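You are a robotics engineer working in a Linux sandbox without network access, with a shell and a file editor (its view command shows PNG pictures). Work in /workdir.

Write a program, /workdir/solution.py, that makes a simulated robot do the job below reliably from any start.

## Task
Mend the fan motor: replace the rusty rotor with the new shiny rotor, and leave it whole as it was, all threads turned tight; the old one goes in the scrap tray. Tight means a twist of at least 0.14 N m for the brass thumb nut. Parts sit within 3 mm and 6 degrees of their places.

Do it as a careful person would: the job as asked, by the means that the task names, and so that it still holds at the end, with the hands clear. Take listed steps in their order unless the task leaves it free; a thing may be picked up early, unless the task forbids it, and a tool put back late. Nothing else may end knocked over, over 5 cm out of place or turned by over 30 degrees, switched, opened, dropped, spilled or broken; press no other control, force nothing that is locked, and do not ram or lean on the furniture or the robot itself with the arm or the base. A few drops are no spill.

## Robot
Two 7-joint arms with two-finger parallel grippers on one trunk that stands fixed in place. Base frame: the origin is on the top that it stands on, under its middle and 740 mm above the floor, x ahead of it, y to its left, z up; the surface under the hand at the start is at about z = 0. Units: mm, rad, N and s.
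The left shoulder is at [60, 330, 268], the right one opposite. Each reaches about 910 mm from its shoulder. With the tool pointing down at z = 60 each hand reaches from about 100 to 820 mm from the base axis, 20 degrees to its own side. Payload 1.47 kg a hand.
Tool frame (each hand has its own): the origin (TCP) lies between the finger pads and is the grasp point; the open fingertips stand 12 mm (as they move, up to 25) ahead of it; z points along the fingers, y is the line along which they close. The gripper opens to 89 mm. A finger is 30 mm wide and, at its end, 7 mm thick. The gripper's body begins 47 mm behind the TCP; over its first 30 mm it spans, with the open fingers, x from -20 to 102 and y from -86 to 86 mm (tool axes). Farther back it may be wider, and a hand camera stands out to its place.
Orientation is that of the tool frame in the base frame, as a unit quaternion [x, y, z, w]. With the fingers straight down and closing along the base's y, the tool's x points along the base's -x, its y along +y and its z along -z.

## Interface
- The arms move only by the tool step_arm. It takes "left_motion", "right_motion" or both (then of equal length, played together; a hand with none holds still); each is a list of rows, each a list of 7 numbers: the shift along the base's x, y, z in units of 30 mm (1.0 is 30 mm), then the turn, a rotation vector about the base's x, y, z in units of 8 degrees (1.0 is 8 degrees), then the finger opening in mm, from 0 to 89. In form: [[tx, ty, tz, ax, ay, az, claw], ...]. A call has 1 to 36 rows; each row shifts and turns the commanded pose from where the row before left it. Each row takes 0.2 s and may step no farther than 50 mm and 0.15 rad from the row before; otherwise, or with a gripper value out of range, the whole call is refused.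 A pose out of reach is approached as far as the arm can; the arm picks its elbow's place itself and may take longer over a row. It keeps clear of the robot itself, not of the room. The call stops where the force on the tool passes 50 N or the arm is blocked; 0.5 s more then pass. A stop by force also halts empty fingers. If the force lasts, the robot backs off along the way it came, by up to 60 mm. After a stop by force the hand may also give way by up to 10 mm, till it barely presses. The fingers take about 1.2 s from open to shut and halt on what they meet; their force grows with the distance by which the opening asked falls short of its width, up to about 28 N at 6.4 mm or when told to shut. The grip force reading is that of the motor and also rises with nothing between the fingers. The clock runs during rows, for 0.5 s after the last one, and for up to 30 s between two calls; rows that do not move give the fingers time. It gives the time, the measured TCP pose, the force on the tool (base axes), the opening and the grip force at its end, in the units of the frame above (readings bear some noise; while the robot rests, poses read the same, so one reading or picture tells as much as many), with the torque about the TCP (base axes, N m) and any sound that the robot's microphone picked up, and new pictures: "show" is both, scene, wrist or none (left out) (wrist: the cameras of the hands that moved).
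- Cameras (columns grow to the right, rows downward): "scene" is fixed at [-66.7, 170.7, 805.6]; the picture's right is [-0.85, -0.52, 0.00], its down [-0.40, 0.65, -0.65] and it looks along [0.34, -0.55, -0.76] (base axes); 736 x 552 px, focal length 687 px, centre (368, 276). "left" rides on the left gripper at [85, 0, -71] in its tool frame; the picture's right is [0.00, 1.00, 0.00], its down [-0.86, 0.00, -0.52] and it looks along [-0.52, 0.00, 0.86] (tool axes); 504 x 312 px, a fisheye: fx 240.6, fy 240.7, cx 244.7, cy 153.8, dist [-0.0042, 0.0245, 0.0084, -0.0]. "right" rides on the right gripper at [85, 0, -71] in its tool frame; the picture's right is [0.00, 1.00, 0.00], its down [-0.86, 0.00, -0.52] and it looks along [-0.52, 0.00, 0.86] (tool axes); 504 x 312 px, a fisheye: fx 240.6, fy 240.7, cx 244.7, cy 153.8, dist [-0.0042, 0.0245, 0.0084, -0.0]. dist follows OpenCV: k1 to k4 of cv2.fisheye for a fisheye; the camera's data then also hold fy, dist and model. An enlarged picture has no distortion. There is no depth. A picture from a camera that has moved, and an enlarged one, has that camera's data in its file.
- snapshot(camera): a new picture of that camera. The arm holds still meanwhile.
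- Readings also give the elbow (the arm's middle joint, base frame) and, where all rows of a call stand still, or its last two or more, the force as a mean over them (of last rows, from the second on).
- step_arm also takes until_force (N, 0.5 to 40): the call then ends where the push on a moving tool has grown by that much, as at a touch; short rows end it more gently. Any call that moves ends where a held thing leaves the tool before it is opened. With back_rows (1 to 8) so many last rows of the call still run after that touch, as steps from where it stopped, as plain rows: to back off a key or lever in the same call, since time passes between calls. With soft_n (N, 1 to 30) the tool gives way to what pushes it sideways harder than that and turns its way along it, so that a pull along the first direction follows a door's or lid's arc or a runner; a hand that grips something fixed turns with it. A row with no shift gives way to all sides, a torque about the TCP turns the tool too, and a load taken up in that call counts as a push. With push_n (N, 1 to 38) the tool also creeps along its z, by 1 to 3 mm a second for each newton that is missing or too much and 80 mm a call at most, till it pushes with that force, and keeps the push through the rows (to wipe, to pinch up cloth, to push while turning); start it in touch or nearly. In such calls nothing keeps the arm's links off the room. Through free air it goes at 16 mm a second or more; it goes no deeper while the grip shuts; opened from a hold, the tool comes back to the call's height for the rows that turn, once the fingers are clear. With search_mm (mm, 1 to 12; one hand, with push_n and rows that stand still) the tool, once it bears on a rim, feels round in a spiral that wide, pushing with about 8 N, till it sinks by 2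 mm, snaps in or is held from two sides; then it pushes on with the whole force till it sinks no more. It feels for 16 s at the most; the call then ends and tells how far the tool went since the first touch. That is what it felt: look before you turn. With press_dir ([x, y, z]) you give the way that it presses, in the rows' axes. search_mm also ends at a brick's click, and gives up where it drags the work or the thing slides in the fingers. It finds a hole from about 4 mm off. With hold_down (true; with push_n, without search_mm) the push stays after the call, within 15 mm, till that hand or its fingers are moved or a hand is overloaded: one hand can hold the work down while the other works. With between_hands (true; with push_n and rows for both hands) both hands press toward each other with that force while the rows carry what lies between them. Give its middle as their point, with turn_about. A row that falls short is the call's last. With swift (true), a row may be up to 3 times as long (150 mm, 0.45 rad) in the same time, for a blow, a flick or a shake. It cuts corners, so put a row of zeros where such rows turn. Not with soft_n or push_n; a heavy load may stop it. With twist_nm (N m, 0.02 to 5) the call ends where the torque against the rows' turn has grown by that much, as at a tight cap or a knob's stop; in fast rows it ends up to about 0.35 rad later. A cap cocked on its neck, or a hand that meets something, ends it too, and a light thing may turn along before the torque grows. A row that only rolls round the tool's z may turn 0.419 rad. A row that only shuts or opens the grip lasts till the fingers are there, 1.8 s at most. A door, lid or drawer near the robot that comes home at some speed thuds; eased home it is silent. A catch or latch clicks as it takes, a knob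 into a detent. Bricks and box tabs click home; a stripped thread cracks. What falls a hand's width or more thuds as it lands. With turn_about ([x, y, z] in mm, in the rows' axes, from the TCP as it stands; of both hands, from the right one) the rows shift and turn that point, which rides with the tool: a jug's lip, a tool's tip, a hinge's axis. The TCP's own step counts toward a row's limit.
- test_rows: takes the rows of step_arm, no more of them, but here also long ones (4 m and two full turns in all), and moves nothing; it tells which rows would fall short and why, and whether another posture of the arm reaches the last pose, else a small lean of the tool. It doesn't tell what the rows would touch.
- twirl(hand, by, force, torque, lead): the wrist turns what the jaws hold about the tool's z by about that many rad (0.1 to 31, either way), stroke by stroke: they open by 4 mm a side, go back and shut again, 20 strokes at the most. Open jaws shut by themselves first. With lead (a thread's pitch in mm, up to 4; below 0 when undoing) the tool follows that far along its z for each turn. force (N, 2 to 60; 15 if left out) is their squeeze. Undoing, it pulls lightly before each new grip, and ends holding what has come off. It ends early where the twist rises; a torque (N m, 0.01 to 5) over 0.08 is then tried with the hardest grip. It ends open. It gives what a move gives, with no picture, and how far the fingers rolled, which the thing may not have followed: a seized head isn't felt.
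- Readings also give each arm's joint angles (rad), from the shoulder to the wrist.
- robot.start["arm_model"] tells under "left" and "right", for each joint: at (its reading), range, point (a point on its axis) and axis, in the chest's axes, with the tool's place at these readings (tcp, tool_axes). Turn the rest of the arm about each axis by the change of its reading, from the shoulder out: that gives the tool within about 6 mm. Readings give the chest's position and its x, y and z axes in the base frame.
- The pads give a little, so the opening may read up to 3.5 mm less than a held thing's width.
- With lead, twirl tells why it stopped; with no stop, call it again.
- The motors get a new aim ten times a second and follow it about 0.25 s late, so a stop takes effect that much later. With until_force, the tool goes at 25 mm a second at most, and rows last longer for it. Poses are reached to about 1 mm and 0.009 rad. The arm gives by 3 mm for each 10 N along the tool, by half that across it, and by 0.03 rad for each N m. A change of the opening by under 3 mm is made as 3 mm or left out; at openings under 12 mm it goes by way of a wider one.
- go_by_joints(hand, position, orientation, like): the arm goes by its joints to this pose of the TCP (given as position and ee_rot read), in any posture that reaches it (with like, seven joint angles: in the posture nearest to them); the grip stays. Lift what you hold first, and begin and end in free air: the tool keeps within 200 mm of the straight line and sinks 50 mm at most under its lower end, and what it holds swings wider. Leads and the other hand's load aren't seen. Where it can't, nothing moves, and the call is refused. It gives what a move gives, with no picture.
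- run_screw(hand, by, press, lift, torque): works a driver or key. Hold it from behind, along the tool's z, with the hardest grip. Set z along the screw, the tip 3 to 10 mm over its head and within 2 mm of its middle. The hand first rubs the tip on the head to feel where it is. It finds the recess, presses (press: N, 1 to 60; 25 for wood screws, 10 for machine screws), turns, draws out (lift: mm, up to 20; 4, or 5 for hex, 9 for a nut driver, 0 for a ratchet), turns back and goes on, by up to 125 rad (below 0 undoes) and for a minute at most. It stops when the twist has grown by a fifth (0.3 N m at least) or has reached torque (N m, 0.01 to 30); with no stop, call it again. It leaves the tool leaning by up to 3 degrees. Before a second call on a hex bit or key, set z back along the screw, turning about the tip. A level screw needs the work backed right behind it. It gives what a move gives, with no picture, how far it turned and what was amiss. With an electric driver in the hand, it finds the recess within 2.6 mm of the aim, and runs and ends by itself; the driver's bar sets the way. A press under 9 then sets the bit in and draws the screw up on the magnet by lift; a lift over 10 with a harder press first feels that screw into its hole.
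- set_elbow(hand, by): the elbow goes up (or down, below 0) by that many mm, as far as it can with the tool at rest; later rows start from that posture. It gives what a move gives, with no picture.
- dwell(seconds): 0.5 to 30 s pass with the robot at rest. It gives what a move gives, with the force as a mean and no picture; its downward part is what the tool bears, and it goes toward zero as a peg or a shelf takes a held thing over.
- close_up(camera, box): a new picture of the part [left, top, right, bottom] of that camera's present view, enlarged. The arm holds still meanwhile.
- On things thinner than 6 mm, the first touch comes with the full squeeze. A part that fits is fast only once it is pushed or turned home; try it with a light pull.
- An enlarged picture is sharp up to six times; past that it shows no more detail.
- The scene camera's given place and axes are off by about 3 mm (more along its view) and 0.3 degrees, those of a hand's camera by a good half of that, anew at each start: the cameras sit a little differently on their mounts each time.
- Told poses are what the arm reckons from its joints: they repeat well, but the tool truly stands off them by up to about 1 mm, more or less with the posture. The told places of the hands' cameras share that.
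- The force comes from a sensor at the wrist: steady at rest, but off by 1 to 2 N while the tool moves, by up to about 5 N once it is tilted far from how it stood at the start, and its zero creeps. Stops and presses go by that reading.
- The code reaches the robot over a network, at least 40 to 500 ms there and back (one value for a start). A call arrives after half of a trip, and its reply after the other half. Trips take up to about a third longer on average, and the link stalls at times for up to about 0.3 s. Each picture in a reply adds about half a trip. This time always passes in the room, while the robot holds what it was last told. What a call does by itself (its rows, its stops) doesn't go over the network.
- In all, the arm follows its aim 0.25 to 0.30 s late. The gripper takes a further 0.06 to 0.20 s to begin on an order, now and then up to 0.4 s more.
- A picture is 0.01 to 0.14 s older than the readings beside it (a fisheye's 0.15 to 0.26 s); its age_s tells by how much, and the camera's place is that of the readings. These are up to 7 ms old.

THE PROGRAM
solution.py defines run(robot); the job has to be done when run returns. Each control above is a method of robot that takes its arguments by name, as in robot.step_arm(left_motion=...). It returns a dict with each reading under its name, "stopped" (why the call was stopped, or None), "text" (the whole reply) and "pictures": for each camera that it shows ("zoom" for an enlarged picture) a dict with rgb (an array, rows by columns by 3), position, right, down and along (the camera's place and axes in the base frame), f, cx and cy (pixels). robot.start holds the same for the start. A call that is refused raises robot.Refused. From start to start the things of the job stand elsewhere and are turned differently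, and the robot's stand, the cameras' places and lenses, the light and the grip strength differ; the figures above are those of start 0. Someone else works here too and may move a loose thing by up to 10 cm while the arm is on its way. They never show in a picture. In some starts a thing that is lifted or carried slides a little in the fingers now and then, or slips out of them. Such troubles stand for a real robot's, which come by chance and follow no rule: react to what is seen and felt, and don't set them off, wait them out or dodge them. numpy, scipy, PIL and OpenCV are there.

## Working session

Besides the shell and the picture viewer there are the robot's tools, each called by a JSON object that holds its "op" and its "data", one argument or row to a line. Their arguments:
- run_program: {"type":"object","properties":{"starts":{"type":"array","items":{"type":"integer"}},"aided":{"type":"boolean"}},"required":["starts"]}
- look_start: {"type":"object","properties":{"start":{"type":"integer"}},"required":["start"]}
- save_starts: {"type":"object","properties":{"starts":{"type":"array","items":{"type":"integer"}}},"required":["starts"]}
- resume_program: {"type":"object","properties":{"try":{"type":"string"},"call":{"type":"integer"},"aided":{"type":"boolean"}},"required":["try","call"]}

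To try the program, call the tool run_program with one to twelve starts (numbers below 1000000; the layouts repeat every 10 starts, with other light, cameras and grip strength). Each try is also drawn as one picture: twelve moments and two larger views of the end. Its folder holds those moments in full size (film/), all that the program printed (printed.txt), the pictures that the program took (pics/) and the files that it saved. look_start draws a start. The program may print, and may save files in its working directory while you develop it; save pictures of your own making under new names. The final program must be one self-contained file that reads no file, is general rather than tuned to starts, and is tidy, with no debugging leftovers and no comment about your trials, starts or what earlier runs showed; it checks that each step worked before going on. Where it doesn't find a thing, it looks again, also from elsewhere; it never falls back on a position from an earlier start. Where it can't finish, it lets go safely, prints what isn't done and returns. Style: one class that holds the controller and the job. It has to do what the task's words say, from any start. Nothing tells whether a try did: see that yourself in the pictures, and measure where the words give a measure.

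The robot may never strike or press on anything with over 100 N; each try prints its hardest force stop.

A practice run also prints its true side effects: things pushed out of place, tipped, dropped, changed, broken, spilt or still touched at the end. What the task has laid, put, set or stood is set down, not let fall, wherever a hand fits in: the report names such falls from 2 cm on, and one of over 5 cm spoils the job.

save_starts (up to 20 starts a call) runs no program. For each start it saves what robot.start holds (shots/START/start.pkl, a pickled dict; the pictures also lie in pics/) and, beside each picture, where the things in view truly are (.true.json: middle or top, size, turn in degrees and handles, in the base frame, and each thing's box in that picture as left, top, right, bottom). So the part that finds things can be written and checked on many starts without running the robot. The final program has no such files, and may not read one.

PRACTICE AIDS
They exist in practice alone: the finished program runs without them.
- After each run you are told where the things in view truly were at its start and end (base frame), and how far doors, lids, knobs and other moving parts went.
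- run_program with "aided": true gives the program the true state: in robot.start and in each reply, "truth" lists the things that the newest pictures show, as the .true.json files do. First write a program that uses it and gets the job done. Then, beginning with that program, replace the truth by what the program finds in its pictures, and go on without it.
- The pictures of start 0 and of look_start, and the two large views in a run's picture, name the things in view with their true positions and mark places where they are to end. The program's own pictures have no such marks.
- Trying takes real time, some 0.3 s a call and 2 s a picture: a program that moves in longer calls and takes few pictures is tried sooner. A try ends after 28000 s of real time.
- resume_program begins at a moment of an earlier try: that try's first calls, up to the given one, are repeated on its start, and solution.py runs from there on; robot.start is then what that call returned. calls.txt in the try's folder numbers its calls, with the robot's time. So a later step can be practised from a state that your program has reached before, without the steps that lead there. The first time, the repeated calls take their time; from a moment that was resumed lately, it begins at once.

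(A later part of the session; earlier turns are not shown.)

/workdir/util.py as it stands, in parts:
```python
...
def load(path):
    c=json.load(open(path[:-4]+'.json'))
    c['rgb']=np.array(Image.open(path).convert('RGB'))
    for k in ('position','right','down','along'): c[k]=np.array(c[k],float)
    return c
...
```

```bash
cd /workdir && sed -n 330,620p src/main.py
```

```text
    def move(self, place, rot=None, pace=45, **guards):
        """Goes straight to a pose; tells whether it was stopped."""
        shift, rotvec = place - self.aim[0], np.zeros(3) if rot is None else rotvec_of(rot @ self.aim[1].T)
        count = int(max(np.linalg.norm(shift) / pace, np.linalg.norm(rotvec) / 0.14)) + 1
        return self.play([self.row(shift / count, rotvec / count)] * count, **guards)

    def reach(self, place, rot=None, pace=45):
        """Goes to a pose through free air, and makes sure that it is there."""
        if self.move(place, rot, pace) or np.linalg.norm(self.pose()[0] - place) > 4:
            raise RuntimeError('the hand cannot get to a place')

    def feel_down(self, height, force):
        """Goes down to this height at most; tells whether it touched something."""
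        return self.move(at_height(self.aim[0], height), pace=4, until_force=force)

    def rise(self, height):
        if self.aim[0][2] < height - 2:
            self.move(at_height(self.aim[0], height), pace=35)

    def roll_to(self, heading):
        middle = self.outward(self.aim[0])
        degrees = wrap(heading - middle) - wrap(yaw_of(self.aim[1]) - middle)
        if abs(degrees) > 8:
            self.play(self.roll_rows(degrees))

    def in_reach(self, poses):
        """Tells whether the arm can go through these poses from where it is."""
        rows, (here, facing) = [], self.aim
        for place, rot in poses:
            rows.append(self.row(place - here, rotvec_of(rot @ facing.T)))
            here, facing = place, rot
        return 'every row is in reach' in self.robot.test_rows(**{f'{self.hand}_motion': rows})['text']

    def posture(self, place, rot):
        """Joint angles for a pose, with the elbow in the upright plane through shoulder and tool."""
        model, chest = self.robot.start['arm_model'][self.hand], self.robot.start['chest position']

        def miss(angles):
            spin, shift = np.eye(3), np.array(chest, float)
            for axis, point, told, angle in zip(model['axis'], model['point'], model['at'], angles):
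                joint = turn(np.multiply(axis, angle - told))
                spin, shift = spin @ joint, shift + spin @ (point - joint @ point)
            return np.r_[(spin @ model['tcp'] + shift - place) / 100,
                         rotvec_of(spin @ np.transpose(model['tool_axes']) @ rot.T), 0.01 * angles[2]]

        low, high = np.transpose(model['range'])
        outward = self.outward(place)
        guess = [np.radians(outward), -0.3, 0, 2.2, 0, 1.3, np.radians(wrap(outward - yaw_of(rot)))]
        return least_squares(miss, np.clip(guess, low + 0.03, high - 0.03), bounds=(low + 0.02, high - 0.02)).x

    def travel(self, place, height=TRAVEL_HEIGHT):
        """Goes over a place, high above the things and with the camera outward."""
        self.rise(min(height, self.TRAVEL_HEIGHT))
        place, rot = at_height(place, height), pointing_down(self.outward(place))
        try:
            self.note(self.robot.go_by_joints(
                hand=self.hand, position=place.tolist(), orientation=Rotation.from_matrix(rot).as_quat().tolist(),
                like=self.posture(place, rot).tolist()))
        except self.robot.Refused:
            self.roll_to(self.outward(self.aim[0]))
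            self.move(place, rot, pace=30)
        if np.linalg.norm(self.pose()[0] - place) > 10:
            raise RuntimeError('the arm cannot get to a place')

    def park(self, hand, aside=0):
        """Puts a hand high up before its shoulder; an elbow that stands far out is drawn in first."""
        self.use(hand)
        if abs(self.reading('elbow')[1]) > abs(self.shoulder()[1]) + 70:
            self.note(self.robot.set_elbow(hand=hand, by=120))
        self.travel(self.shoulder() + [300, aside, 0], 420)

    # ---- looking

    def come_to_rest(self):
        """Pictures are older than the readings, so they are true only once the arm has stood a while."""
        if not self.steady:
            self.note(self.robot.dwell(seconds=0.5), self.aim)
            self.steady = True

    def snapshot(self):
        self.come_to_rest()
        return make_view(self.robot.snapshot(camera=self.hand)['pictures'][self.hand], self.mount)

    def look(self, point, size):
        """An enlarged picture of a region of this size about the point."""
        self.come_to_rest()
        start, (here, facing) = self.robot.start, self.pose()
        start_rot = Rotation.from_quat(start[f'{self.hand}_ee_rot']).as_matrix()
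        point = start[f'{self.hand}_position'] + start_rot @ facing.T @ (point - here)
        view = make_view(start['pictures'][self.hand], self.mount)
        limit = np.array(view.rgb.shape[1::-1])
        half = np.clip(size / 2 * view.cam['f'] / np.linalg.norm(point - view.eye), 42, limit[1] / 2)
        middle = np.clip(project(view, point), half, limit - half)
        corners = [int(round(c)) for c in (*(middle - half), *(middle + half))]
        return make_view(self.robot.close_up(camera=self.hand, box=corners)['pictures']['zoom'], self.mount)

    def find_flat(self, view, shape, centre, reach, period, least):
        """The pose of a large thing on the table, or None."""
        place, rot, score = search(view, shape, at_height(centre, 0), reach, 4, np.arange(0, period, 4))
        return fit([view], shape, place, rot, (8, 8, 0, 0, 0, 0.1), 8)[:2] if score > least else None

    def follow(self, name, shape, pose, size, period, least):
        """Goes over a large thing and measures its pose anew, wherever nearby it has got to."""
        place, rot = pose
        for aside in ((0, 0, 0), (0, 0, 0), (40, 60, 0), (0, 0, 0), (40, -60, 0), (0, 0, 0)):
            self.travel(place + aside)
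            if not any(aside):
                found = fit([self.look(place, size)], shape, place, rot, (4, 4, 0, 0, 0, 0.05), 6)
                if found[3] > least and apart(found[0], place) < 8:
                    return found[:2]
            found = self.find_flat(self.snapshot(), shape, place, 150, period, 0.55)
            if found:
                place, rot = found[0], yawed(yaw_of(rot) + wrap(yaw_of(found[1]) - yaw_of(rot), period))
        raise RuntimeError(f'the {name} is not to be seen')

    def visit_motor(self):
        self.motor = self.follow('motor', PLATE, self.motor, 210, 180, 0.55)

    def visit_rest(self):
        self.rest = self.follow('parts rest', REST, self.rest, 300, 90, 0.55)

    def seat_of(self, part):
        """Where the part belongs in the motor as it now stands."""
        return self.motor[0] + self.motor[1] @ part.seat[0], self.motor[1] @ part.seat[1]

    def remember_seat(self, part):
        part.seat = self.motor[1].T @ (part.place - self.motor[0]), self.motor[1].T @ part.rot

    def survey(self):
        """Finds motor, rest and tray from both hands, and gives the job to the hand nearer the motor."""
        views = {}
        for hand in ('left', 'right'):
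            self.park(hand)
        for hand in ('left', 'right'):
            self.use(hand)
            views[hand] = self.snapshot()
        seen = [search(view, PLATE, np.array([240.0, 0, 0]), (160, 600), 4, np.arange(0, 180, 4))
                for view in views.values()]
        place = max(seen, key=lambda found: found[2])[0]
        working, idle = sorted(views, key=lambda hand: apart(self.shoulder(hand), place))
        self.use(working)
        view = views[working]
        for aside in (0, 100, 200, None):
            middle = at_height((240, place[1]), 0)
            self.motor = self.motor or self.find_flat(view, PLATE, middle, (160, 450), 180, 0.55)
            self.rest = self.rest or self.find_flat(view, REST, middle, (160, 450), 90, 0.7)
            self.tray = self.tray or self.find_flat(view, TRAY, middle, (160, 450), 180, 0.7)
            if self.motor and self.rest and self.tray:
                break
            if aside is None:
                raise RuntimeError('motor, parts rest and tray are not all to be seen')
            self.travel(self.shoulder() * [1, 1 - aside / 330, 0] + [260, 0, 0], 450)
            view = self.snapshot()
        self.clutter = clutter(views.values(), self.rest[0], (340, 560))
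        side = np.sign(self.shoulder(idle)[1])
        if side * self.rest[0][1] > 40:
            self.park(idle, self.rest[0][1])
        self.use(working)

    def calibrate(self):
        """Measures the camera's mount and the motor together, from three headings."""
        for _ in range(3):
            place, rot = self.motor
            self.travel(place, 230)
            views = []
            for twist in (0, -75, 75):
                self.roll_to(self.outward(place) + twist)
                views.append(self.look(at_height(place, 70), 210))
            near = yaw_of(rot) + np.arange(-12, 13, 2)
            guesses = [search(view, MOTOR, place, 25, 1.5, near) for view in views]
            place, rot = np.mean([guess[0] for guess in guesses], 0), guesses[0][1]
            place, rot, mount, share = fit(views, MOTOR, place, rot, (3, 3, 0, 0, 0, 0.05), 4,
                                           (2, 2, 2.5, 0.005, 0.005, 0.005))
            if share > 0.6:
                break
            self.visit_motor()
        else:
            raise RuntimeError('the motor is not recognised')
        self.motor, self.mount = (place, rot), mount
        for nut, x in zip(self.nuts, (STUD_OFFSET, -STUD_OFFSET)):
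            nut.seat = np.array([x, 0, NUT_SEAT]), np.eye(3)
        for part, z in ((self.cover, COVER_SEAT), (self.spacer, SPACER_SEAT)):
            part.seat = z * UP, np.eye(3)

    def study_rest(self):
        """Finds the shiny rotor and the empty socket, and chooses a spot for each part that comes off."""
        self.visit_rest()
        view, (place, rot) = self.look(at_height(self.rest[0], 40), 260), self.rest
        corners = [place + rot @ [x, y, 0] for x in (-SOCKET_OFFSET, SOCKET_OFFSET)
                   for y in (-SOCKET_OFFSET, SOCKET_OFFSET)]
        rotors = [search(view, ROTOR, corner + SOCKET_SEAT * UP, 8, 1.5) for corner in corners]
        best = int(np.argmax([found[2] for found in rotors]))
        if rotors[best][2] < 0.4:
            raise RuntimeError('the shiny rotor is not to be seen')
        self.new_rotor.place, self.new_rotor.in_motor = rotors[best][0], False
        del corners[best]
        self.socket = max((search(view, SOCKET, corner, 6, 1) for corner in corners), key=lambda found: found[2])[0]
        for part in (self.spacer, self.cover, *self.nuts):
            part.spot = self.choose_spot(part)

    # ---- room for the parts and the hand

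    def floor_at(self, place):
        local = (place - self.rest[0]) @ self.rest[1]
        return REST_TOP * (np.abs(local[..., :2]).max(-1) < REST_HALF)

    def obstacles(self, part):
        """What stands around, other than the part, as upright cylinders: x, y, radius, top."""
        things = [(self.motor[0], 58, SHAFT_TOP), (self.motor[0], 95, 12), (self.tray[0], 110, 32),
                  (self.socket, 14, 30), (self.shoulder('left'), 70, 400), (self.shoulder('right'), 70, 400),
                  (np.array([25, 0]), 55, 400)]
        if part is not self.new_rotor and not self.new_rotor.in_motor:
            things += [(self.new_rotor.place, 22, SOCKET_SEAT + 55), (self.new_rotor.place, 5, SOCKET_SEAT + 125)]
        for other in (self.cover, self.spacer, *self.nuts):
            if other is not part and other.spot:
                place, rot = other.spot[:2]
                things += [(place + x * rot[:, 0], radius + 8, place[2] + other.height) for x, radius in other.discs]
        known = np.array([[place[0], place[1], radius, top] for place, radius, top in things])
        unknown = self.clutter[self.floor_at(self.clutter) == 0, :2]
        unknown = unknown[(np.linalg.norm(unknown[:, None] - known[:, :2], axis=2) > known[:, 2] + 25).all(1)]
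        return np.vstack([known, np.c_[unknown, np.tile([0, 400], (len(unknown), 1))]])

    @staticmethod
    def hand_room(tcp, heading, opening, obstacles):
        """The least sideways gap between the hand at this pose and the obstacles that reach up to it."""
        x, y = ((obstacles[:, :2] - tcp[:2]) @ yawed(heading)[:2, :2]).T
        blocks = ((-15, 15, opening / 2 + 12, -26), (-20, 20, opening / 2 + 45, 18), (0, 102, 35, 47),
                  (-65, 65, 70, 77))
        gaps = [np.where(obstacles[:, 3] > tcp[2] + behind - 4,
                         np.hypot(x - np.clip(x, back, front), y - np.clip(y, -side, side)) - obstacles[:, 2], np.inf)
                for back, front, side, behind in blocks]
        return np.min(gaps)

    def choose_spot(self, part):
        """A free place, on the rest if possible, with the part's turn there and the hand's heading."""
        obstacles = self.obstacles(part)
        grid = level_grid(self.rest[0], (28, 56), 8).reshape(-1, 3)
        edge = np.abs((grid - self.rest[0]) @ self.rest[1])[:, :2].max(1) - REST_HALF
        arm = grid - self.shoulder()
        reach = np.linalg.norm(arm, axis=1)
        past_trunk = self.shoulder() + arm * np.clip(-arm @ self.shoulder() / reach ** 2, 0, 1)[:, None]
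        on_rest = edge < -part.discs[0][1] - 8
        usable = (on_rest | (edge > part.radius + 22)) & (reach > self.NEAREST) & (reach < self.FARTHEST)
        usable &= (np.linalg.norm(past_trunk, axis=1) > 125) & (grid[:, 0] > 100)
        usable &= KDTree(obstacles[:, :2]).query(grid[:, :2])[0] > part.radius + 25
        grid[:, 2] = on_rest * REST_TOP
        cost = np.where(on_rest, -edge, 200 + edge) + 0.2 * reach
        in_hand = yaw_of(self.motor[1]) - self.outward(self.motor[0])
        for place in grid[usable][np.argsort(cost[usable])]:
            for twist in (0, 30, -30, 60, -60, 90, -90, 120, -120):
                heading = self.outward(place) + twist
                rot, tcp = yawed(heading + in_hand), place + part.grip * UP
                room = min(np.min(np.linalg.norm(obstacles[:, :2] - (place + x * rot[:, 0])[:2], axis=1)
                                  - obstacles[:, 2]) - radius for x, radius in part.discs)
                if room > 10 and self.hand_room(tcp, heading, part.opening, obstacles) > 10:
                    tool = pointing_down(heading)
                    if self.in_reach([(at_height(place, self.TRAVEL_HEIGHT), tool), (tcp, tool)]):
                        return place, rot, heading
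        raise RuntimeError(f'there is no room to put the {part.name} down')

    def choose_heading(self, part):
        """A heading at which the hand can get down to the part, if possible the one that it was left with."""
        obstacles, tcp, middle = self.obstacles(part), part.place + part.grip * UP, self.outward(part.place)
        liked = part.spot[2] if part.spot else middle
        headings = sorted(liked + np.arange(-180, 180, 15), key=lambda heading: abs(heading - liked))
        rooms = {heading: min(self.hand_room(tcp, heading, part.opening, obstacles), 6)
                 for heading in headings if abs(wrap(heading - middle)) < 140}
        for heading in sorted(rooms, key=rooms.get, reverse=True):
            tool = pointing_down(heading)
            if self.in_reach([(at_height(tcp, self.TRAVEL_HEIGHT), tool), (tcp, tool)]):
                return heading
        raise RuntimeError(f'the {part.name} is out of reach')

    # ---- handling

    def sight(self, part, reach):
        """Measures the part's pose from near by; tells whether it is there."""
        size = 2 * part.radius + 2 * reach + 20
        view = self.look(part.place + part.shape[:, 2].mean() * UP, size)
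        is_cover = part is self.cover
        yaws = yaw_of(part.rot) + (np.arange(-90, 90, 4) if is_cover and reach > 20 else np.zeros(1))
        place, rot, score = search(view, part.shape, part.place, reach, 1.5 if reach > 20 else 0.8, yaws)
        place, rot, _, share = fit([view], part.shape, place, rot, (2, 2, 0, 0, 0, 0.05 * is_cover), 2)
        if score < 0.45 or share < 0.45:
            return False
        part.place, part.rot = place, rot
        return True

    def close_on(self, part):
        """Lowers the open fingers round the part and shuts them; tells whether they hold it."""
        tcp = part.place + part.grip * UP
```

```bash
cd /workdir && sed -n 620,900p src/main.py; cat src/dev.py
```

```text
        tcp = part.place + part.grip * UP
        self.reach(at_height(tcp, self.aim[0][2]), pointing_down(yaw_of(self.aim[1])))
        if self.move(tcp, until_force=4):
            return False
        self.play([self.claw_row(0), self.row()])
        if not self.gripping(part):
            self.play([self.claw_row(part.opening)])
            return False
        here, facing = self.pose()
        self.held, self.hold = part, (facing.T @ (part.place - here) * [1, 0, 1], facing.T @ part.rot)
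        return True

    def release(self):
        part, self.held = self.held, None
        here, facing = self.pose()
        part.place, part.rot = here + facing @ self.hold[0], yawed(yaw_of(facing @ self.hold[1]))
        self.play([self.claw_row(part.opening), self.row()])

    def lift(self, distance):
        """Draws the held part straight up, and fails if it sticks."""
        height = self.aim[0][2] + distance
        for _ in range(3):
            if not self.move(at_height(self.aim[0], height), until_force=9):
                return
        raise RuntimeError(f'the {self.held.name} sticks')

    def take_from_motor(self, part):
        for _ in range(3):
            self.visit_motor()
            part.place, part.rot = self.seat_of(part)
            self.claw = part.opening
            self.reach(at_height(part.place, self.LOOK_HEIGHT))
            if part.shape is not None:
                if not self.sight(part, 4):
                    continue
                self.remember_seat(part)
            if self.close_on(part):
                part.in_motor = False
                return self.lift(part.entry + 5)
        raise RuntimeError(f'the {part.name} cannot be gripped')

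    def pick_up(self, part):
        """Takes a part from the rest or the table, wherever nearby it now stands."""
        for _ in range(5):
            self.travel(part.place)
            if not self.sight(part, 12):
                if self.sight(part, 115) and part is not self.new_rotor:
                    self.visit_rest()
                    part.place[2] = self.floor_at(part.place)
                continue
            heading, self.claw = self.choose_heading(part), part.opening
            self.roll_to(heading)
            self.reach(at_height(part.place, self.LOOK_HEIGHT), pointing_down(heading))
            self.reach(part.place + (part.height + 40) * UP)
            if self.sight(part, 5) and self.close_on(part):
                part.spot = None
                return self.lift(25)
        raise RuntimeError(f'the {part.name} cannot be picked up')

    def put_aside(self):
        part = self.held
        self.visit_rest()
        place, _, heading = part.spot
        tcp = place + part.grip * UP
        self.travel(place)
        self.roll_to(heading)
        self.reach(tcp + 45 * UP, pointing_down(heading), pace=35)
        self.feel_down(tcp[2] - 6, 2.5)
        self.release()
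        part.place[2] = place[2]
        part.spot = part.place, part.rot, heading
        self.rise(self.TRAVEL_HEIGHT)

    def check_in_hand(self):
        """Measures how the held part sits between the fingers."""
        part, (here, facing) = self.held, self.pose()
        place, rot = here + facing @ self.hold[0], facing @ self.hold[1]
        view = self.look(place + part.shape[:, 2].mean() * UP, 2 * part.radius + 25)
        place, rot, _, share = fit([view], part.shape, place, rot, (1, 1, 0, 0, 0, 0.03 * (part is self.cover)), 2)
        return facing.T @ (place - here) - self.hold[0], share

    def lower_into(self, part, depths):
        """Lowers the held part toward its seat till it bears at a height within depths over it."""
        for _ in range(4):
            self.visit_motor()
            self.check_in_hand()
            place, rot = self.seat_of(part)
            heading = yaw_of(rot @ self.hold[1].T) if part is self.cover else self.outward(place)
            facing = pointing_down(heading)
            tcp = place - facing @ self.hold[0]
            self.roll_to(heading)
            self.reach(at_height(tcp, self.TRAVEL_HEIGHT - 5), facing)
            self.reach(tcp + (part.entry + 12) * UP)
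            for attempt in range(3):
                touched = self.feel_down(tcp[2] + depths[0] - 2, 4)
                short = self.pose()[0][2] - tcp[2]
                if touched and depths[0] < short < depths[1] and apart(self.pose()[0], tcp) < 4.5:
                    return short
                if short < depths[1] or attempt == 2 or apart(self.pose()[0], tcp) > 3:
                    break
                self.play([self.row()] * 2, push_n=4, search_mm=3)
                self.move(self.aim[0] + 0.5 * UP)
            self.lift(part.entry + 12 - short)
        raise RuntimeError(f'the {part.name} does not go on')

    def put_in_motor(self, part):
        self.lower_into(part, (-2, 2))
        self.release()
        self.move(at_height(self.aim[0], self.LOOK_HEIGHT), pace=20)
        part.in_motor, (part.place, part.rot) = True, self.seat_of(part)
        if not self.sight(part, 4):
            print(f'the {part.name} is not seen in its seat')

    # ---- the nuts

    def stroke_range(self, nut):
        """How far the hand can roll to either side at the nut."""
        tcp, middle = nut.place + nut.grip * UP, self.outward(nut.place)
        for half in (140, 120, 100, 80, 60):
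            if self.in_reach([(tcp, pointing_down(middle + twist)) for twist in (0, -half, 0, half)]):
                return half
        raise RuntimeError(f'the hand cannot turn at the {nut.name}')

    def grip_on_stud(self, nut, height, way):
        """Grips a nut that sits this high over its seat, ready to turn it that way; gives the stroke."""
        for attempt in range(3):
            if attempt:
                self.visit_motor()
            nut.place, self.claw = self.seat_of(nut)[0] + height * UP, nut.opening
            self.reach(at_height(nut.place, self.LOOK_HEIGHT), pointing_down(self.outward(nut.place)), pace=25)
            half = self.stroke_range(nut)
            if self.sight(nut, 4):
                self.roll_to(self.outward(nut.place) - way * half)
                zero = self.reading('contact_force')[2]
                if self.close_on(nut):
                    return 2 * way * half, zero
        raise RuntimeError(f'the {nut.name} cannot be gripped on its stud')

    def stroke(self, nut, degrees, **guards):
        """Turns the nut, leading it along its thread; tells whether the turn was stopped."""
        lead = self.PITCH * degrees / 360 + np.sign(degrees) * self.PRELOAD
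        self.held = nut
        return self.play([self.claw_row(0), self.row(lead * UP), *self.roll_rows(degrees), self.row()], **guards)

    def regrip(self, nut, degrees):
        """Lets go of the nut and rolls back around it; gives the force and torque of the empty hand."""
        self.held, shift = None, nut.place + nut.grip * UP - self.aim[0]
        self.play([self.claw_row(nut.opening - 2), self.row(shift), *self.roll_rows(degrees)])
        return self.reading('contact_force')[2], self.reading('ft_torque')[2]

    def unscrew(self, nut):
        self.visit_motor()
        degrees, zero = self.grip_on_stud(nut, 0, 1)
        self.remember_seat(nut)
        for _ in range(int(11 * 360 / degrees)):
            self.stroke(nut, degrees)
            nut.place = nut.place + self.PITCH * degrees / 360 * UP
            if self.reading('contact_force')[2] - zero > -1.6:
                if not self.move(self.aim[0] + 14 * UP, pace=3, until_force=5):
                    nut.in_motor = False
                    return
            zero = self.regrip(nut, -degrees)[0]
        raise RuntimeError(f'the {nut.name} does not come off')

    def screw_on(self, nut):
        height = self.lower_into(nut, (2.5, 7))
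        self.release()
        self.move(at_height(self.aim[0], self.LOOK_HEIGHT), pace=20)
        nut.in_motor = True
        degrees = self.grip_on_stud(nut, height, -1)[0]
        for _ in range(int(13 * 360 / -degrees)):
            if self.stroke(nut, degrees, twist_nm=0.12):
                break
            nut.place[2] = max(nut.place[2] + self.PITCH * degrees / 360, NUT_SEAT + 1)
            self.regrip(nut, -degrees)
        else:
            raise RuntimeError(f'the {nut.name} does not run down its stud')
        nut.place[2] = NUT_SEAT
        self.tighten(nut)

    def tighten(self, nut):
        middle = self.outward(nut.place)
        zero = self.regrip(nut, 45 - wrap(yaw_of(self.aim[1]) - middle))[1]
        self.play([self.claw_row(0), self.row()])
        twists = [0]
        for _ in range(14):
            self.play(self.roll_rows(-4), twist_nm=0.35)
            twists.append(self.reading('ft_torque')[2] - zero)
            if sorted(twists)[-2] > 1.6 * self.TIGHT:
                break
        self.play([self.claw_row(nut.opening), self.row()])
        self.move(at_height(self.aim[0], self.LOOK_HEIGHT), pace=20)
        self.sight(nut, 4)
        if sorted(twists)[-2] < 1.2 * self.TIGHT:
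            print(f'the {nut.name} is not tight')

    # ---- the rusty rotor

    def scrap(self):
        """Stands the rotor's foot in the tray and leans it over, pivoting in the pads, till it lies."""
        self.tray = self.follow('scrap tray', TRAY, self.tray, 260, 180, 0.45)
        place, rot = self.tray
        length, lean = 107, np.radians(20)
        plans = []
        for way in (rot[:, 0], -rot[:, 0]):
            for flip in (0, 180):
                heading = np.degrees(np.arctan2(way[1], way[0])) + flip
                facing = turn(np.cross(UP, way) * lean) @ pointing_down(heading)
                foot = place - 60 * way + TRAY_FLOOR * UP - 8 * facing[:, 2]
                path = [foot + (length * np.sin(a) + 6 * min((a - lean) / 0.2, 1)) * way
                        + max(length * np.cos(a) + 4 * np.sin(a), (length - 21) * np.cos(a) + 22 * np.sin(a)) * UP
                        for a in np.radians(np.arange(20, 81, 4))]
                plans.append((abs(wrap(heading - self.outward(place))), heading, facing, path))
        for _, heading, facing, path in sorted(plans, key=lambda plan: plan[0]):
            above = at_height(path[0], 200)
            if self.in_reach([(self.aim[0], pointing_down(heading)), (above, facing), (path[0], facing),
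                              (path[-1], facing), (at_height(path[-1], 200), facing)]):
                break
        else:
            raise RuntimeError('the tray is out of reach')
        self.roll_to(heading)
        self.reach(above, facing, pace=20)
        self.reach(path[0] + 45 * UP, pace=25)
        self.feel_down(path[0][2] - 10, 1.5)
        self.play([self.row(b - a) for a, b in zip([self.aim[0], *path[1:]], path[1:])], until_force=12)
        self.release()
        self.move(at_height(self.aim[0], 200), pace=25)
        self.move(at_height(place, self.TRAVEL_HEIGHT), pointing_down(heading))
        self.roll_to(self.outward(place))
        search(self.look(place, 220), LYING_ROTOR, place, 80, 2, np.arange(0, 180, 10))

    # ---- the whole job

    def run(self):
        self.survey()
        self.calibrate()
        self.study_rest()
        for nut in self.nuts:
            self.unscrew(nut)
            self.put_aside()
        for part in (self.cover, self.spacer):
            self.take_from_motor(part)
            self.put_aside()
        self.old_rotor.seat = self.new_rotor.seat = at_height(self.cover.seat[0], ROTOR_SEAT), np.eye(3)
        self.take_from_motor(self.old_rotor)
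        self.scrap()
        for part in (self.new_rotor, self.spacer, self.cover):
            self.pick_up(part)
            self.put_in_motor(part)
        for nut in reversed(self.nuts):
            self.pick_up(nut)
            self.screw_on(nut)
        self.visit_motor()


def run(robot):
    FanMotorJob(robot).run()


# ======================= development wrapper (never in the final file) =======================
import functools, traceback, time as _time, pickle as _pickle
np.set_printoptions(precision=2, suppress=True, linewidth=250)
_LOG = open('log.txt', 'w', buffering=1)
def _w(*a): print(*a, file=_LOG)
def _f(x):
    if isinstance(x, SimpleNamespace): return getattr(x, 'name', 'view')
    if isinstance(x, np.ndarray):
        if x.shape == (3, 3): return 'yaw%.1f/tilt%.1f' % (yaw_of(x), np.degrees(np.arccos(min(1, abs(x[2, 2])))))
        return str(x) if x.size < 8 else 'arr%d' % len(x)
    if isinstance(x, (tuple, list)): return '(' + ' '.join(_f(v) for v in x) + ')' if len(x) < 8 else 'list%d' % len(x)
    if isinstance(x, (float, np.floating)): return '%.2f' % x
    return str(x)[:40]
class _Proxy:
    def __init__(s, robot):
        s.r = robot; s.start = robot.start; s.Refused = robot.Refused; s.n = 0; s.truth = {}; s.job = None; s.t0 = _time.time()
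        s.note_truth(robot.start)
    def note_truth(s, r):
        seen = {}
        for t in r.get('truth') or []:
            if 'centre' in t and t['name'] not in ('blue work t-shirt',):
                seen.setdefault(t['name'], []).append((*[int(v) for v in t['centre']], int(t['yaw']), t.get('tilt')))
        for k, v in seen.items():
            if not set(v) <= set(s.truth.get(k, [])):
                _w('        T', k, ' '.join(str(x).replace(' ', '') for x in v)); s.truth[k] = v
    def __getattr__(s, name):
        def call(**kw):
            try: r = getattr(s.r, name)(**kw)
            except s.Refused as e:
                _w('      REFUSED', name, str(e)[:300]); raise
            s.n += 1; h = s.job.hand
            extra = {k: v for k, v in kw.items() if k in ('until_force', 'twist_nm', 'push_n', 'search_mm', 'box', 'by')}
            rows = kw.get(h + '_motion')
            if name == 'test_rows': _w('   %3d test' % s.n, r['text'][:160].replace('\n', ' '))
            elif name == 'dwell': pass
            elif name in ('snapshot', 'close_up'): _w('   %3d' % s.n, name, kw.get('box', ''))
            else:
                R = Rotation.from_quat(r[h + '_ee_rot']).as_matrix()
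                txt = [l for l in r['text'].split('\n') if not l.startswith(('left_', 'right_', 'chest', 't:', 'stops so far', 'truth')) and l.strip() and 'joints allow' not in l]
                _w('   %3d %s%s t%.1f r%.0f' % (s.n, name[:4], len(rows) if rows else '', r['t'], _time.time() - s.t0), np.array(r[h + '_position']), _f(R), 'F', np.array(r[h + '_contact_force']), 'T', np.array(r[h + '_ft_torque']), 'op', r[h + '_opening'], r[h + '_grip_force'], 'q3 %.2f' % r[h + '_joint angles'][2], extra or '', ' | '.join(txt)[:330])
            s.note_truth(r)
            return r
        return call
def _trace(fn, name, skip=0, enter=False):
    @functools.wraps(fn)
    def g(*a, **k):
        if enter: _w('==', name, *[_f(x) for x in a[skip:]])
        out = fn(*a, **k)
        if out is not None: _w('      ->', name, *([] if enter else [_f(x) for x in a[skip:][:3]]), '=>', _f(out))
        return out
    return g
search = _trace(search, 'search', 1); fit = _trace(fit, 'fit', 1)
for _n in ('grip_on_stud choose_heading survey calibrate study_rest choose_spot sight close_on release take_from_motor pick_up put_aside check_in_hand lower_into put_in_motor stroke_range unscrew screw_on tighten scrap visit_motor visit_rest recover'.split()):
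    if hasattr(FanMotorJob, _n): setattr(FanMotorJob, _n, _trace(getattr(FanMotorJob, _n), _n, 1, True))
_note = FanMotorJob.note
def _note2(self, reply, aim=None):
    try: _note(self, reply, aim)
    finally:
        if aim is not None: _E.write('%d %s\n' % (self.robot.n, ' '.join('%.2f' % v for v in (*(self.pose()[0] - aim[0]), *np.degrees(rotvec_of(self.pose()[1] @ aim[1].T))))))
        if self.held is not None and self.hold is not None:
            here, facing = self.pose(); p = here + facing @ self.hold[0]
            key = {'nut': 'brass thumb nut', 'cover': 'motor end cover', 'spacer': 'nylon spacer'}.get(self.held.name.split()[-1], self.held.name)
            ts = [t for t in reply.get('truth') or [] if t['name'] == key and 'centre' in t]
            if ts:
                t = min(ts, key=lambda t: np.linalg.norm(np.array(t['centre']) - p))
                _H.write('%d %s %s tilt %s\n' % (self.robot.n, self.held.name, np.round(facing.T @ (np.array(t['centre']) - p) + [0, 0, self.held.height / 2], 1), t.get('tilt')))
FanMotorJob.note = _note2
_E = open('err.txt', 'w', buffering=1); _H = open('hold.txt', 'w', buffering=1)
def run(robot):
    p = _Proxy(robot); p.job = FanMotorJob(p)
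    try: p.job.run()
    except Exception:
        _w(traceback.format_exc()); print(traceback.format_exc()[-600:])
    print('calls', p.n, 't', p.job.reply['t'], 'real', round(_time.time() - p.t0))
```

```bash
cd /workdir && ls; ls start0 start0/pics shots/1 shots/1/pics runs/015_start41 2>&1 | head -60; nproc; free -g; cat lg.sh; cat util.py; cat mont.py
```

```text
__pycache__
lg.sh
lib0.py
mk.sh
mont.py
ortho.py
pics
runs
shots
solution.py
src
start0
tmp
util.py
runs/015_start41:
calls.txt
err.txt
film.png
hold.txt
log.txt
printed.txt
solution.py

shots/1:
pics
start.pkl

shots/1/pics:
000_left.json
000_left.png
000_left.true.json
000_right.json
000_right.png
000_right.true.json
000_scene.json
000_scene.png
000_scene.true.json

start0:
pics

start0/pics:
000_left.json
000_left.png
000_right.json
000_right.png
000_scene.json
000_scene.png
2
               total        used        free      shared  buff/cache   available
Mem:               3           0           3           0           0           3
Swap:              0           0           0
#!/bin/bash
# lg.sh run from-call to-call
awk -v a=$2 -v b=$3 '{ if ($1 ~ /^[0-9]+$/) n=$1; if (n>=a && n<=b) print }' runs/$1/log.txt | sed -E 's/(right|left) joints allow a turn about the tool.s z of: \[[^]]*\]( \|)?//; s/ +/ /g; s/\[ /[/g; s/ \]/]/g; s/ r[0-9]+ / /; s/\[[-0-9. ]+\] ([0-9.]+\))$/\1/' | grep -v -E "${4:-^$}" | cut -c1-${5:-210}
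import json, numpy as np, cv2
from PIL import Image
def load(path):
    c=json.load(open(path[:-4]+'.json'))
    c['rgb']=np.array(Image.open(path).convert('RGB'))
    for k in ('position','right','down','along'): c[k]=np.array(c[k],float)
    return c
def draw(view,shape,place,rot,scale=2,found=None,im=None,col=(0,255,0)):
    if im is None: im=cv2.resize(view.cam['rgb'],None,fx=scale,fy=scale,interpolation=cv2.INTER_CUBIC).copy()
    p,n=view.outline(shape,place,rot)
    for u in view.project(place+p@rot.T): cv2.circle(im,tuple(((u*scale-.5)*16).astype(int).tolist()),20,col,-1,cv2.LINE_AA,4)
    return im
LAY={0:((207,-288,-92),(215,-34,-88),(272,-86),(231,-563,-109)),1:((189,-61,-91),(143,151,-85),(203,101),(250,-376,-84)),2:((261,-281,-86),(201,-15,-76),(268,-54),(269,-518,-81)),3:((185,-146,-70),(192,152,-87),(251,100),(192,-399,-89)),4:((219,93,-84),(235,387,-94),(286,328),(186,-169,-93)),5:((210,-261,-92),(186,-37,-70),(257,-70),(253,-564,-86)),6:((252,-264,-78),(185,-30,-90),(240,-85),(281,-554,-91)),7:((205,-322,-78),(171,-57,-87),(229,-110),(202,-551,-66)),8:((232,-304,-104),(197,-28,-77),(263,-70),(231,-517,-87)),9:((226,43,-112),(224,305,-92),(277,247),(169,-186,-90))}
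def grid(ims,cols,out):
    w=max(i.shape[1] for i in ims);h=max(i.shape[0] for i in ims)
    W=np.zeros((h*((len(ims)+cols-1)//cols),w*cols,3),np.uint8)
    for k,i in enumerate(ims): W[h*(k//cols):h*(k//cols)+i.shape[0],w*(k%cols):w*(k%cols)+i.shape[1]]=i
    Image.fromarray(W).save(out)
np.set_printoptions(precision=2,suppress=True,linewidth=200)
import sys
from PIL import Image
out=sys.argv[1]; cols=int(sys.argv[2]); sc=float(sys.argv[3]); fs=sys.argv[4:]
ims=[Image.open(f).convert('RGB') for f in fs]
ims=[i.resize((int(i.width*sc),int(i.height*sc)),Image.LANCZOS) if sc!=1 else i for i in ims]
w=max(i.width for i in ims);h=max(i.height for i in ims)
W=Image.new('RGB',(w*cols,h*((len(ims)+cols-1)//cols)))
for k,i in enumerate(ims): W.paste(i,(w*(k%cols),h*(k//cols)))
W.save(out)
```

```bash
cd /workdir && for s in 40 42 43 44 46 47; do echo start $s; grep -n -A20 '^== tighten' runs/015_start$s/log.txt | grep -E 'step' | sed -E 's/.*T \[([^]]*)\] op ([0-9.]*).*/\1 op\2/' | awk '{printf "%s(%s) ", $3, $4} END {print ""}'; done
```

```text
start 40
0.(op30.4) 0.08(op21.6) 0.01(op21.6) 0.15(op21.6) 0.18(op21.6) 0.2(op21.6) 0.22(op21.6) 0.29(op21.6) 0.32(op21.6) 0.01(op31.6) 0.01(op31.6) 0.01(op30.4) 0.03(op22.1) 0.08(op22.1) 0.12(op22.1) 0.15(op22.1) 0.15(op22.1) 0.21(op22.1) 0.25(op22.1) 0.15(op22.1) 0.11(op22.1) 0.11(op21.6) 0.1(op21.6) 0.2(op21.1) 
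start 42
0.01(op30.4) -0.04(op21.6) 0.06(op21.6) 0.11(op21.6) 0.16(op21.6) 0.19(op21.6) 0.25(op21.6) 0.22(op21.6) 0.22(op22.0) 0.18(op22.0) 0.12(op22.0) 0.08(op21.6) 0.18(op21.2) 0.(op30.4) 0.(op22.0) 0.16(op22.0) 0.21(op22.0) 0.24(op22.0) 0.2(op22.0) 0.21(op22.0) 0.09(op22.0) 0.09(op21.6) 0.14(op21.2) 0.24(op21.2) 0.(op32.5) 0.(op32.5) 
start 43
0.(op30.2) 0.11(op21.2) 0.22(op21.6) 0.25(op21.6) 0.25(op21.6) 0.(op31.7) -0.02(op31.7) -0.01(op31.7) -0.01(op30.2) -0.01(op22.0) 0.2(op22.0) 0.11(op22.0) 0.09(op21.6) 0.02(op21.6) 0.07(op21.2) 0.17(op21.2) 0.24(op21.2) 0.23(op21.2) -0.02(op32.4) -0.01(op32.4) 
start 44
-0.01(op30.4) 0.1(op21.2) 0.2(op21.2) 0.25(op21.2) 0.2(op21.2) 0.25(op21.6) 0.(op32.4) -0.01(op32.4) -0.01(op32.4) 0.(op30.4) 0.(op22.0) 0.14(op22.0) 0.08(op21.6) 0.15(op21.2) 0.16(op21.2) 0.19(op21.2) 0.26(op21.2) 0.26(op21.6) 0.02(op32.4) 0.(op32.4) 
start 46
-0.01(op30.4) 0.(op21.9) 0.04(op21.9) 0.16(op21.9) 0.08(op21.9) 0.16(op21.9) 0.17(op21.9) 0.1(op21.9) 0.04(op21.6) 0.12(op21.2) 0.21(op21.2) 0.26(op21.6) 0.28(op21.6) -0.01(op30.4) -0.05(op21.9) 0.2(op21.9) 0.21(op21.9) 0.16(op21.9) 0.17(op21.9) 0.11(op21.9) 0.09(op21.6) 0.11(op21.6) 0.22(op21.2) 0.24(op21.6) -0.02(op31.6) -0.01(op31.6) 
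start 47
-0.01(op30.0) -0.06(op21.6) 0.11(op21.6) 0.13(op21.2) 0.14(op21.2) 0.16(op21.2) 0.2(op21.2) 0.23(op21.6) 0.28(op21.6) -0.01(op31.6) -0.01(op31.6) 0.(op30.4) -0.03(op21.6) 0.08(op21.6) 0.09(op21.6) 0.1(op21.6) 0.13(op21.6) 0.12(op21.2) 0.15(op21.2) 0.21(op21.2) 0.21(op21.2) 0.26(op21.6) 
```

View /workdir/start0/pics/000_scene.png

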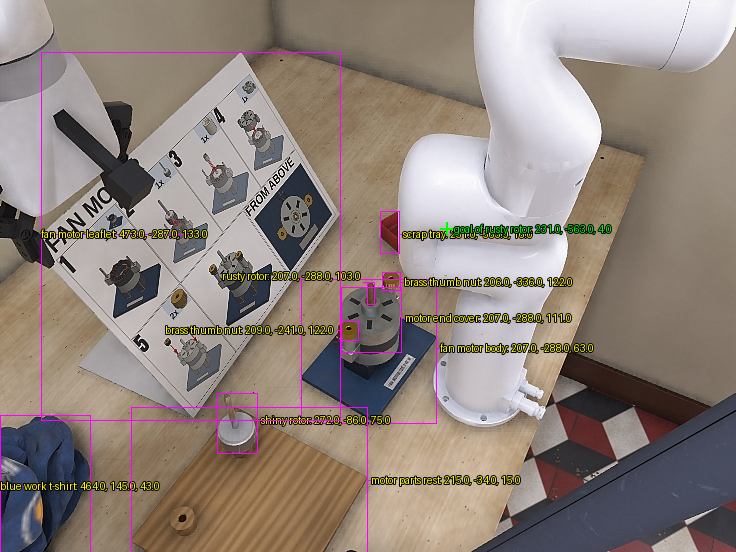

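```bash
cd /workdir && python - <<'E'
import json
for t in json.load(open('shots/1/pics/000_left.true.json')) if isinstance(json.load(open('shots/1/pics/000_left.true.json')),list) else [json.load(open('shots/1/pics/000_left.true.json'))]:
    print(str(t)[:2500])
E
cat runs/015_start45/printed.txt | tail -20; ./lg.sh 015_start41 0 200 'test' 160 | head -60; python mont.py tmp/m.png 2 1 shots/1/pics/000_scene.png shots/1/pics/000_left.png
```

```text
{'time_s': 0.0, 'things': [{'name': 'fan motor body', 'centre': [189.0, -61.0, 63.0], 'size': [160.0, 120.0, 125.0], 'yaw': -91.0, 'tilt': 0, 'foot_top_z': [0.0, 125.0], 'box': [150, -127, 283, -42]}, {'name': 'shiny rotor', 'centre': [203.0, 101.0, 75.0], 'size': [44.0, 44.0, 125.0], 'yaw': -85.0, 'tilt': 0, 'foot_top_z': [12.0, 137.0], 'box': [307, -120, 379, -56]}, {'name': 'motor end cover', 'centre': [189.0, -61.0, 111.0], 'size': [111.0, 76.0, 42.0], 'yaw': -91.0, 'tilt': 0, 'foot_top_z': [90.0, 132.0], 'box': [163, -133, 265, -79]}, {'name': 'brass thumb nut', 'centre': [191.0, -13.0, 122.0], 'size': [22.0, 22.0, 15.0], 'yaw': -91.0, 'tilt': 0, 'foot_top_z': [115.0, 130.0], 'box': [248, -134, 269, -114]}, {'name': 'brass thumb nut', 'centre': [188.0, -109.0, 122.0], 'size': [22.0, 22.0, 15.0], 'yaw': -91.0, 'tilt': 0, 'foot_top_z': [115.0, 130.0], 'box': [158, -130, 187, -109]}, {'name': 'rusty rotor', 'centre': [189.0, -61.0, 103.0], 'size': [44.0, 44.0, 125.0], 'yaw': -91.0, 'tilt': 0, 'foot_top_z': [40.0, 165.0], 'box': [208, -133, 219, -124]}, {'name': 'scrap tray', 'top': [250.0, -376.0, 4.0], 'size': [174.0, 124.0], 'yaw': -84.0}, {'name': 'fan motor leaflet', 'centre': [422.0, -18.0, 133.0], 'size': [420.0, 193.0, 265.0], 'yaw': -80.0, 'tilt': 0, 'foot_top_z': [0.0, 265.0], 'box': [64, -6, 474, 186]}, {'name':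 'scrap tray', 'centre': [250.0, -376.0, 16.0], 'size': [180.0, 130.0, 32.0], 'yaw': -84.0, 'tilt': 0, 'foot_top_z': [0.0, 32.0], 'box': [-11, -85, 126, 43]}]}
^^^^^^^^^^^
        hand=self.hand, position=place.tolist(), orientation=Rotation.from_matrix(rot).as_quat().tolist(),
        ^^^^^^^^^^^^^^^^^^^^^^^^^^^^^^^^^^^^^^^^^^^^^^^^^^^^^^^^^^^^^^^^^^^^^^^^^^^^^^^^^^^^^^^^^^^^^^^^^^
        like=self.posture(place, rot).tolist()))
        ^^^^^^^^^^^^^^^^^^^^^^^^^^^^^^^^^^^^^^^^
  File "solution.py", line 935, in _note2
    try: _note(self, reply, aim)
         ~~~~~^^^^^^^^^^^^^^^^^^
  File "solution.py", line 302, in note
    raise LookupError(f'the {self.held.name} slipped out of the fingers')
LookupError: the first nut slipped out of the fingers

calls 57 t 116.3 real 187
 T fan motor body (189,-61,63,-91,0)
 T shiny rotor (203,101,75,-85,0)
 T motor end cover (189,-61,111,-91,0)
 T brass thumb nut (191,-13,122,-91,0) (188,-109,122,-91,0)
 T rusty rotor (189,-61,103,-91,0)
 T fan motor leaflet (422,-18,133,-80,0)
 T scrap tray (250,-376,16,-84,0)
 T motor parts rest (143,151,15,-85,0)
== survey
 1 go_b t3.5 [359.9 330.7 420.3] yaw0.1/tilt0.3 F [0. 0.2 0.1] T [-0.03 -0.01 0.] op 88.7 0.0 q3 -0.00 
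 2 go_b t7.2 [360. -330.2 419.9] yaw-0.1/tilt0.0 F [-0.1 -0.4 0.1] T [0.06 -0.01 0.] op 88.7 0.0 q3 0.00 
 4 snapshot 
 5 snapshot 
 -> search arr42 [240. 0. 0.] (160 600) => ([188. -68. 0.] yaw88.0/tilt0.0 0.79)
 -> search arr42 [240. 0. 0.] (160 600) => ([188. -64. 0.] yaw88.0/tilt0.0 0.77)
 -> search arr42 [240. -68. 0.] (160 450) => ([188. -64. 0.] yaw88.0/tilt0.0 0.77)
 -> fit arr42 [188. -64. 0.] yaw88.0/tilt0.0 => ([187.63 -62.25 0.] yaw88.6/tilt0.0 0.76)
 -> search arr36 [240. -68. 0.] (160 450) => ([140. 148. 0.] yaw4.0/tilt0.0 0.86)
 -> fit arr36 [140. 148. 0.] yaw4.0/tilt0.0 => ([143.13 147.06 0.] yaw5.5/tilt0.0 0.81)
 -> search arr28 [240. -68. 0.] (160 450) => ([248. -380. 0.] yaw96.0/tilt0.0 1.00)
 -> fit arr28 [248. -380. 0.] yaw96.0/tilt0.0 => ([248.17 -379.84 0.] yaw96.3/tilt0.0 0.71)
 6 go_b t12.1 [359.5 477.7 419.6] yaw26.1/tilt0.3 F [0.1 0.3 -0.2] T [-0.04 0.01 0.01] op 88.7 0.0 q3 -0.01 
== calibrate
 7 go_b t14.3 [186.7 -61.8 230.2] yaw64.7/tilt0.3 F [0. -0.3 0.5] T [0.06 0. 0.01] op 88.7 0.0 q3 0.03 
 9 close_up [143, 6, 348, 211]
 10 step4 t17.6 [187.8 -62.2 229.7] yaw-10.8/tilt0.1 F [0. -0.2 0.3] T [0.03 0. 0.] op 88.7 0.0 q3 0.28 
 12 close_up [142, 6, 348, 212]
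 13 step7 t21.4 [187.2 -62.1 229.7] yaw139.8/tilt0.1 F [0.3 -0.1 0.1] T [0.02 0.04 0.] op 88.7 0.1 q3 -0.22 
 15 close_up [142, 6, 348, 212]
 -> search arr174 [187.63 -62.25 0.] 25 => ([190.63 -62.25 0.] yaw88.6/tilt0.0 0.86)
 -> search arr174 [187.63 -62.25 0.] 25 => ([189.13 -62.25 0.] yaw88.6/tilt0.0 0.87)
 -> search arr174 [187.63 -62.25 0.] 25 => ([190.63 -59.25 0.] yaw88.6/tilt0.0 0.86)
 -> fit arr174 [190.13 -61.25 0.] yaw88.6/tilt0.0 => ([189.43 -60.69 0.] yaw88.9/tilt0.0 0.84)
== study_rest
== visit_rest
 16 step2 t24.7 [187.2 -62.8 280.1] yaw139.4/tilt0.2 F [0. -0.3 0.2] T [0.04 0. 0.] op 88.7 0.1 q3 -0.20 
 17 go_b t27.0 [142.9 147.4 280.4] yaw80.3/tilt0.1 F [0.1 -0.3 -0.3] T [0.05 0.02 0.] op 88.7 0.0 q3 -0.00 
 19 close_up [146, 0, 346, 200]
 -> fit arr36 [143.13 147.06 0.] yaw5.5/tilt0.0 => ([143.35 150.98 0.] yaw5.7/tilt0.0 0.86)
 20 close_up [148, 0, 343, 195]
 -> search arr40 [94.08 90.8 12.] 8 => ([95.58 87.8 12.] yaw0.0/tilt0.0 0.01)
 -> search arr40 [83.17 200.26 12.] 8 => ([83.17 206.26 12.] yaw0.0/tilt0.0 0.03)
 -> search arr40 [203.53 101.71 12.] 8 => ([203.53 103.21 12.] yaw0.0/tilt0.0 0.93)
 -> search arr40 [192.63 211.17 12.] 8 => ([200.13 212.67 12.] yaw0.0/tilt0.0 0.09)
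 -> search arr12 [94.08 90.8 0.] 6 => ([90.08 94.8 0.] yaw0.0/tilt0.0 0.20)
 -> search arr12 [83.17 200.26 0.] 6 => ([88.17 196.26 0.] yaw0.0/tilt0.0 0.20)
 -> search arr12 [192.63 211.17 0.] 6 => ([191.63 210.17 0.] yaw0.0/tilt0.0 1.00)
== choose_spot spacer
 -> choose_spot => ([263.35 262.98 0.] yaw155.6/tilt0.0 131.07)
== choose_spot cover
 -> choose_spot => ([239.35 -201.02 0.] yaw60.2/tilt0.0 35.72)
== choose_spot first nut
Traceback (most recent call last):
 File "solution.py", line 949, in run
 try: p.job.run()
 ~~~~~~~~~^^
 File "solution.py", line 856, in run
 self.study_rest()
 ~~~~~~~~~~~~~~~^^
 File "solution.py", line 926, in g
```

```bash
cd /workdir && for s in 40 42 43 44 45 46 47 48 49; do echo -n "$s: "; grep -- '-> choose_spot' runs/015_start$s/log.txt | sed -E 's/.*\(\[([^]]*)\] yaw[^ ]* ([-0-9.]*)\)/(\1|\2)/; s/\.[0-9]*//g; s/ +/ /g' | tr '\n' ' '; echo -n " tests "; grep -c ' test ' runs/015_start$s/log.txt; done; ./lg.sh 015_start45 52 60 '^$' 260 | head -14;  ./lg.sh 015_start48 100 120 '^$' 260 | grep -v -E 'File|\^|~' | head -22; grep ' test ' runs/015_start41/log.txt | cut -c1-200 | sed -E 's/^ *[0-9]+ //' | sort | uniq -c | sort -rn | head -8
```

```text
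40: ( 135 -113 10 |70) (167 -33 10 |70) (191 46 10 |70) (151 102 0 |78)  tests 14
42: ( 160 -109 10 |65) (152 26 10 |15) (168 -61 10 |97) ( 208 -149 0 |20)  tests 14
43: (160 71 10 |105) (160 159 10 |78) (208 231 10 |-44) (160 15 0 |103)  tests 17
44: (235 466 10 |37) (163 570 0 |66) (219 522 0 |140) (267 522 0 |12)  tests 14
45: ( 162 -132 10 |122) (154 -44 10 |71) (170 43 10 |133) (146 91 0 |108)  tests 5
46: ( 105 -109 10 |-41) (161 -45 10 |70) (153 50 10 |106) (201 50 10 |159)  tests 14
47: ( 147 -127 10 |186) (163 128 0 |77) ( 107 -103 10 |-41) (155 24 10 |14)  tests 14
48: ( 149 -123 10 |66) (157 -35 10 |71) (157 44 10 |105) ( 205 -163 0 |18)  tests 6
49: (272 432 0 |25) (208 496 0 |48) (312 472 0 |89) (312 520 0 |67)  tests 6
 52 step5 t108.4 [211.1 -211.7 163.7] yaw177.4/tilt0.3 F [-0.2 -0.1 -0.5] T [0.01 -0.03 0.01] op 21.7 27.8 q3 -0.40 {'until_force': 5} 
 T brass thumb nut (211,-212,142,-9,0) (208,-308,122,-91,0)
== put_aside
== visit_rest
 53 step4 t109.9 [211.3 -212. 280.] yaw177.4/tilt0.4 F [-0.3 -0.1 -0.3] T [0.03 -0.05 0.01] op 21.7 27.9 q3 -0.28 
 T brass thumb nut (211,-212,259,-9,0) (208,-308,122,-91,0)
 54 go_b t113.1 [186.3 -35.9 280.] yaw66.7/tilt0.2 F [-0.3 -0.3 -0.1] T [0.06 -0.06 0.01] op 21.7 28.2 q3 0.03 
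 T brass thumb nut (186,-36,258,-120,0) (208,-308,122,-91,0)
 56 close_up [144, 0, 345, 200]
 -> fit arr36 [186.37 -36.54 0.] yaw19.8/tilt0.0 => ([186.16 -36.31 0.] yaw19.8/tilt0.0 0.85)
 57 go_b t116.3 [169.9 43.8 280.] yaw73.3/tilt0.3 F [-0.5 -0.3 -0.1] T [0.04 -0.08 0.01] op 0.0 22.8 q3 0.04 heard: thud | stopped (right hand): the held thing left the tool; the commanded pose is now the measured one
 T brass thumb nut (170,46,18,-124,0) (208,-308,122,-91,0)
Traceback (most recent call last):
 File "solution.py", line 949, in run
 100 close_up [173, 10, 314, 151]
== sight cover 4
 103 close_up [146, 50, 341, 245]
 -> search arr100 [230.88 -303.45 90.] 4 => ([231.68 -303.45 90.] yaw76.2/tilt0.0 0.74)
 -> fit arr100 [231.68 -303.45 90.] yaw76.2/tilt0.0 => ([231.55 -303.61 90.] yaw76.2/tilt0.0 0.69)
 -> sight => True
== close_on cover
 104 step1 t213.0 [231.1 -302.8 196.5] yaw8.8/tilt0.2 F [-0.4 0.2 0.6] T [-0.03 -0.05 0.01] op 39.6 0.0 q3 0.01 
 105 step2 t215.7 [232.3 -302.7 144.8] yaw8.8/tilt0.2 F [-0.3 -0.1 0.4] T [0.01 -0.05 0.] op 39.6 0.0 q3 0.01 {'until_force': 4} 
 106 step2 t217.3 [232.3 -303. 144.6] yaw8.8/tilt0.3 F [0. -1.7 0.3] T [-0.08 -0.04 0.] op 23.5 27.7 q3 0.01 
 T motor end cover (231,-303,111,-104,0)
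 -> close_on => True
 107 step2 t219.9 [231.2 -303.2 182.4] yaw8.9/tilt0.1 F [-0.1 0.2 -3.2] T [-0.03 -0.01 0.] op 7.7 28.2 q3 0.01 {'until_force': 9} stopped in row 2 (right hand): the held thing left the tool; the commanded pose is now the measured one
 T motor end cover (232,-304,112,-104,0)
 T rusty rotor (231,-303,104,-104,0)
Traceback (most recent call last):
```

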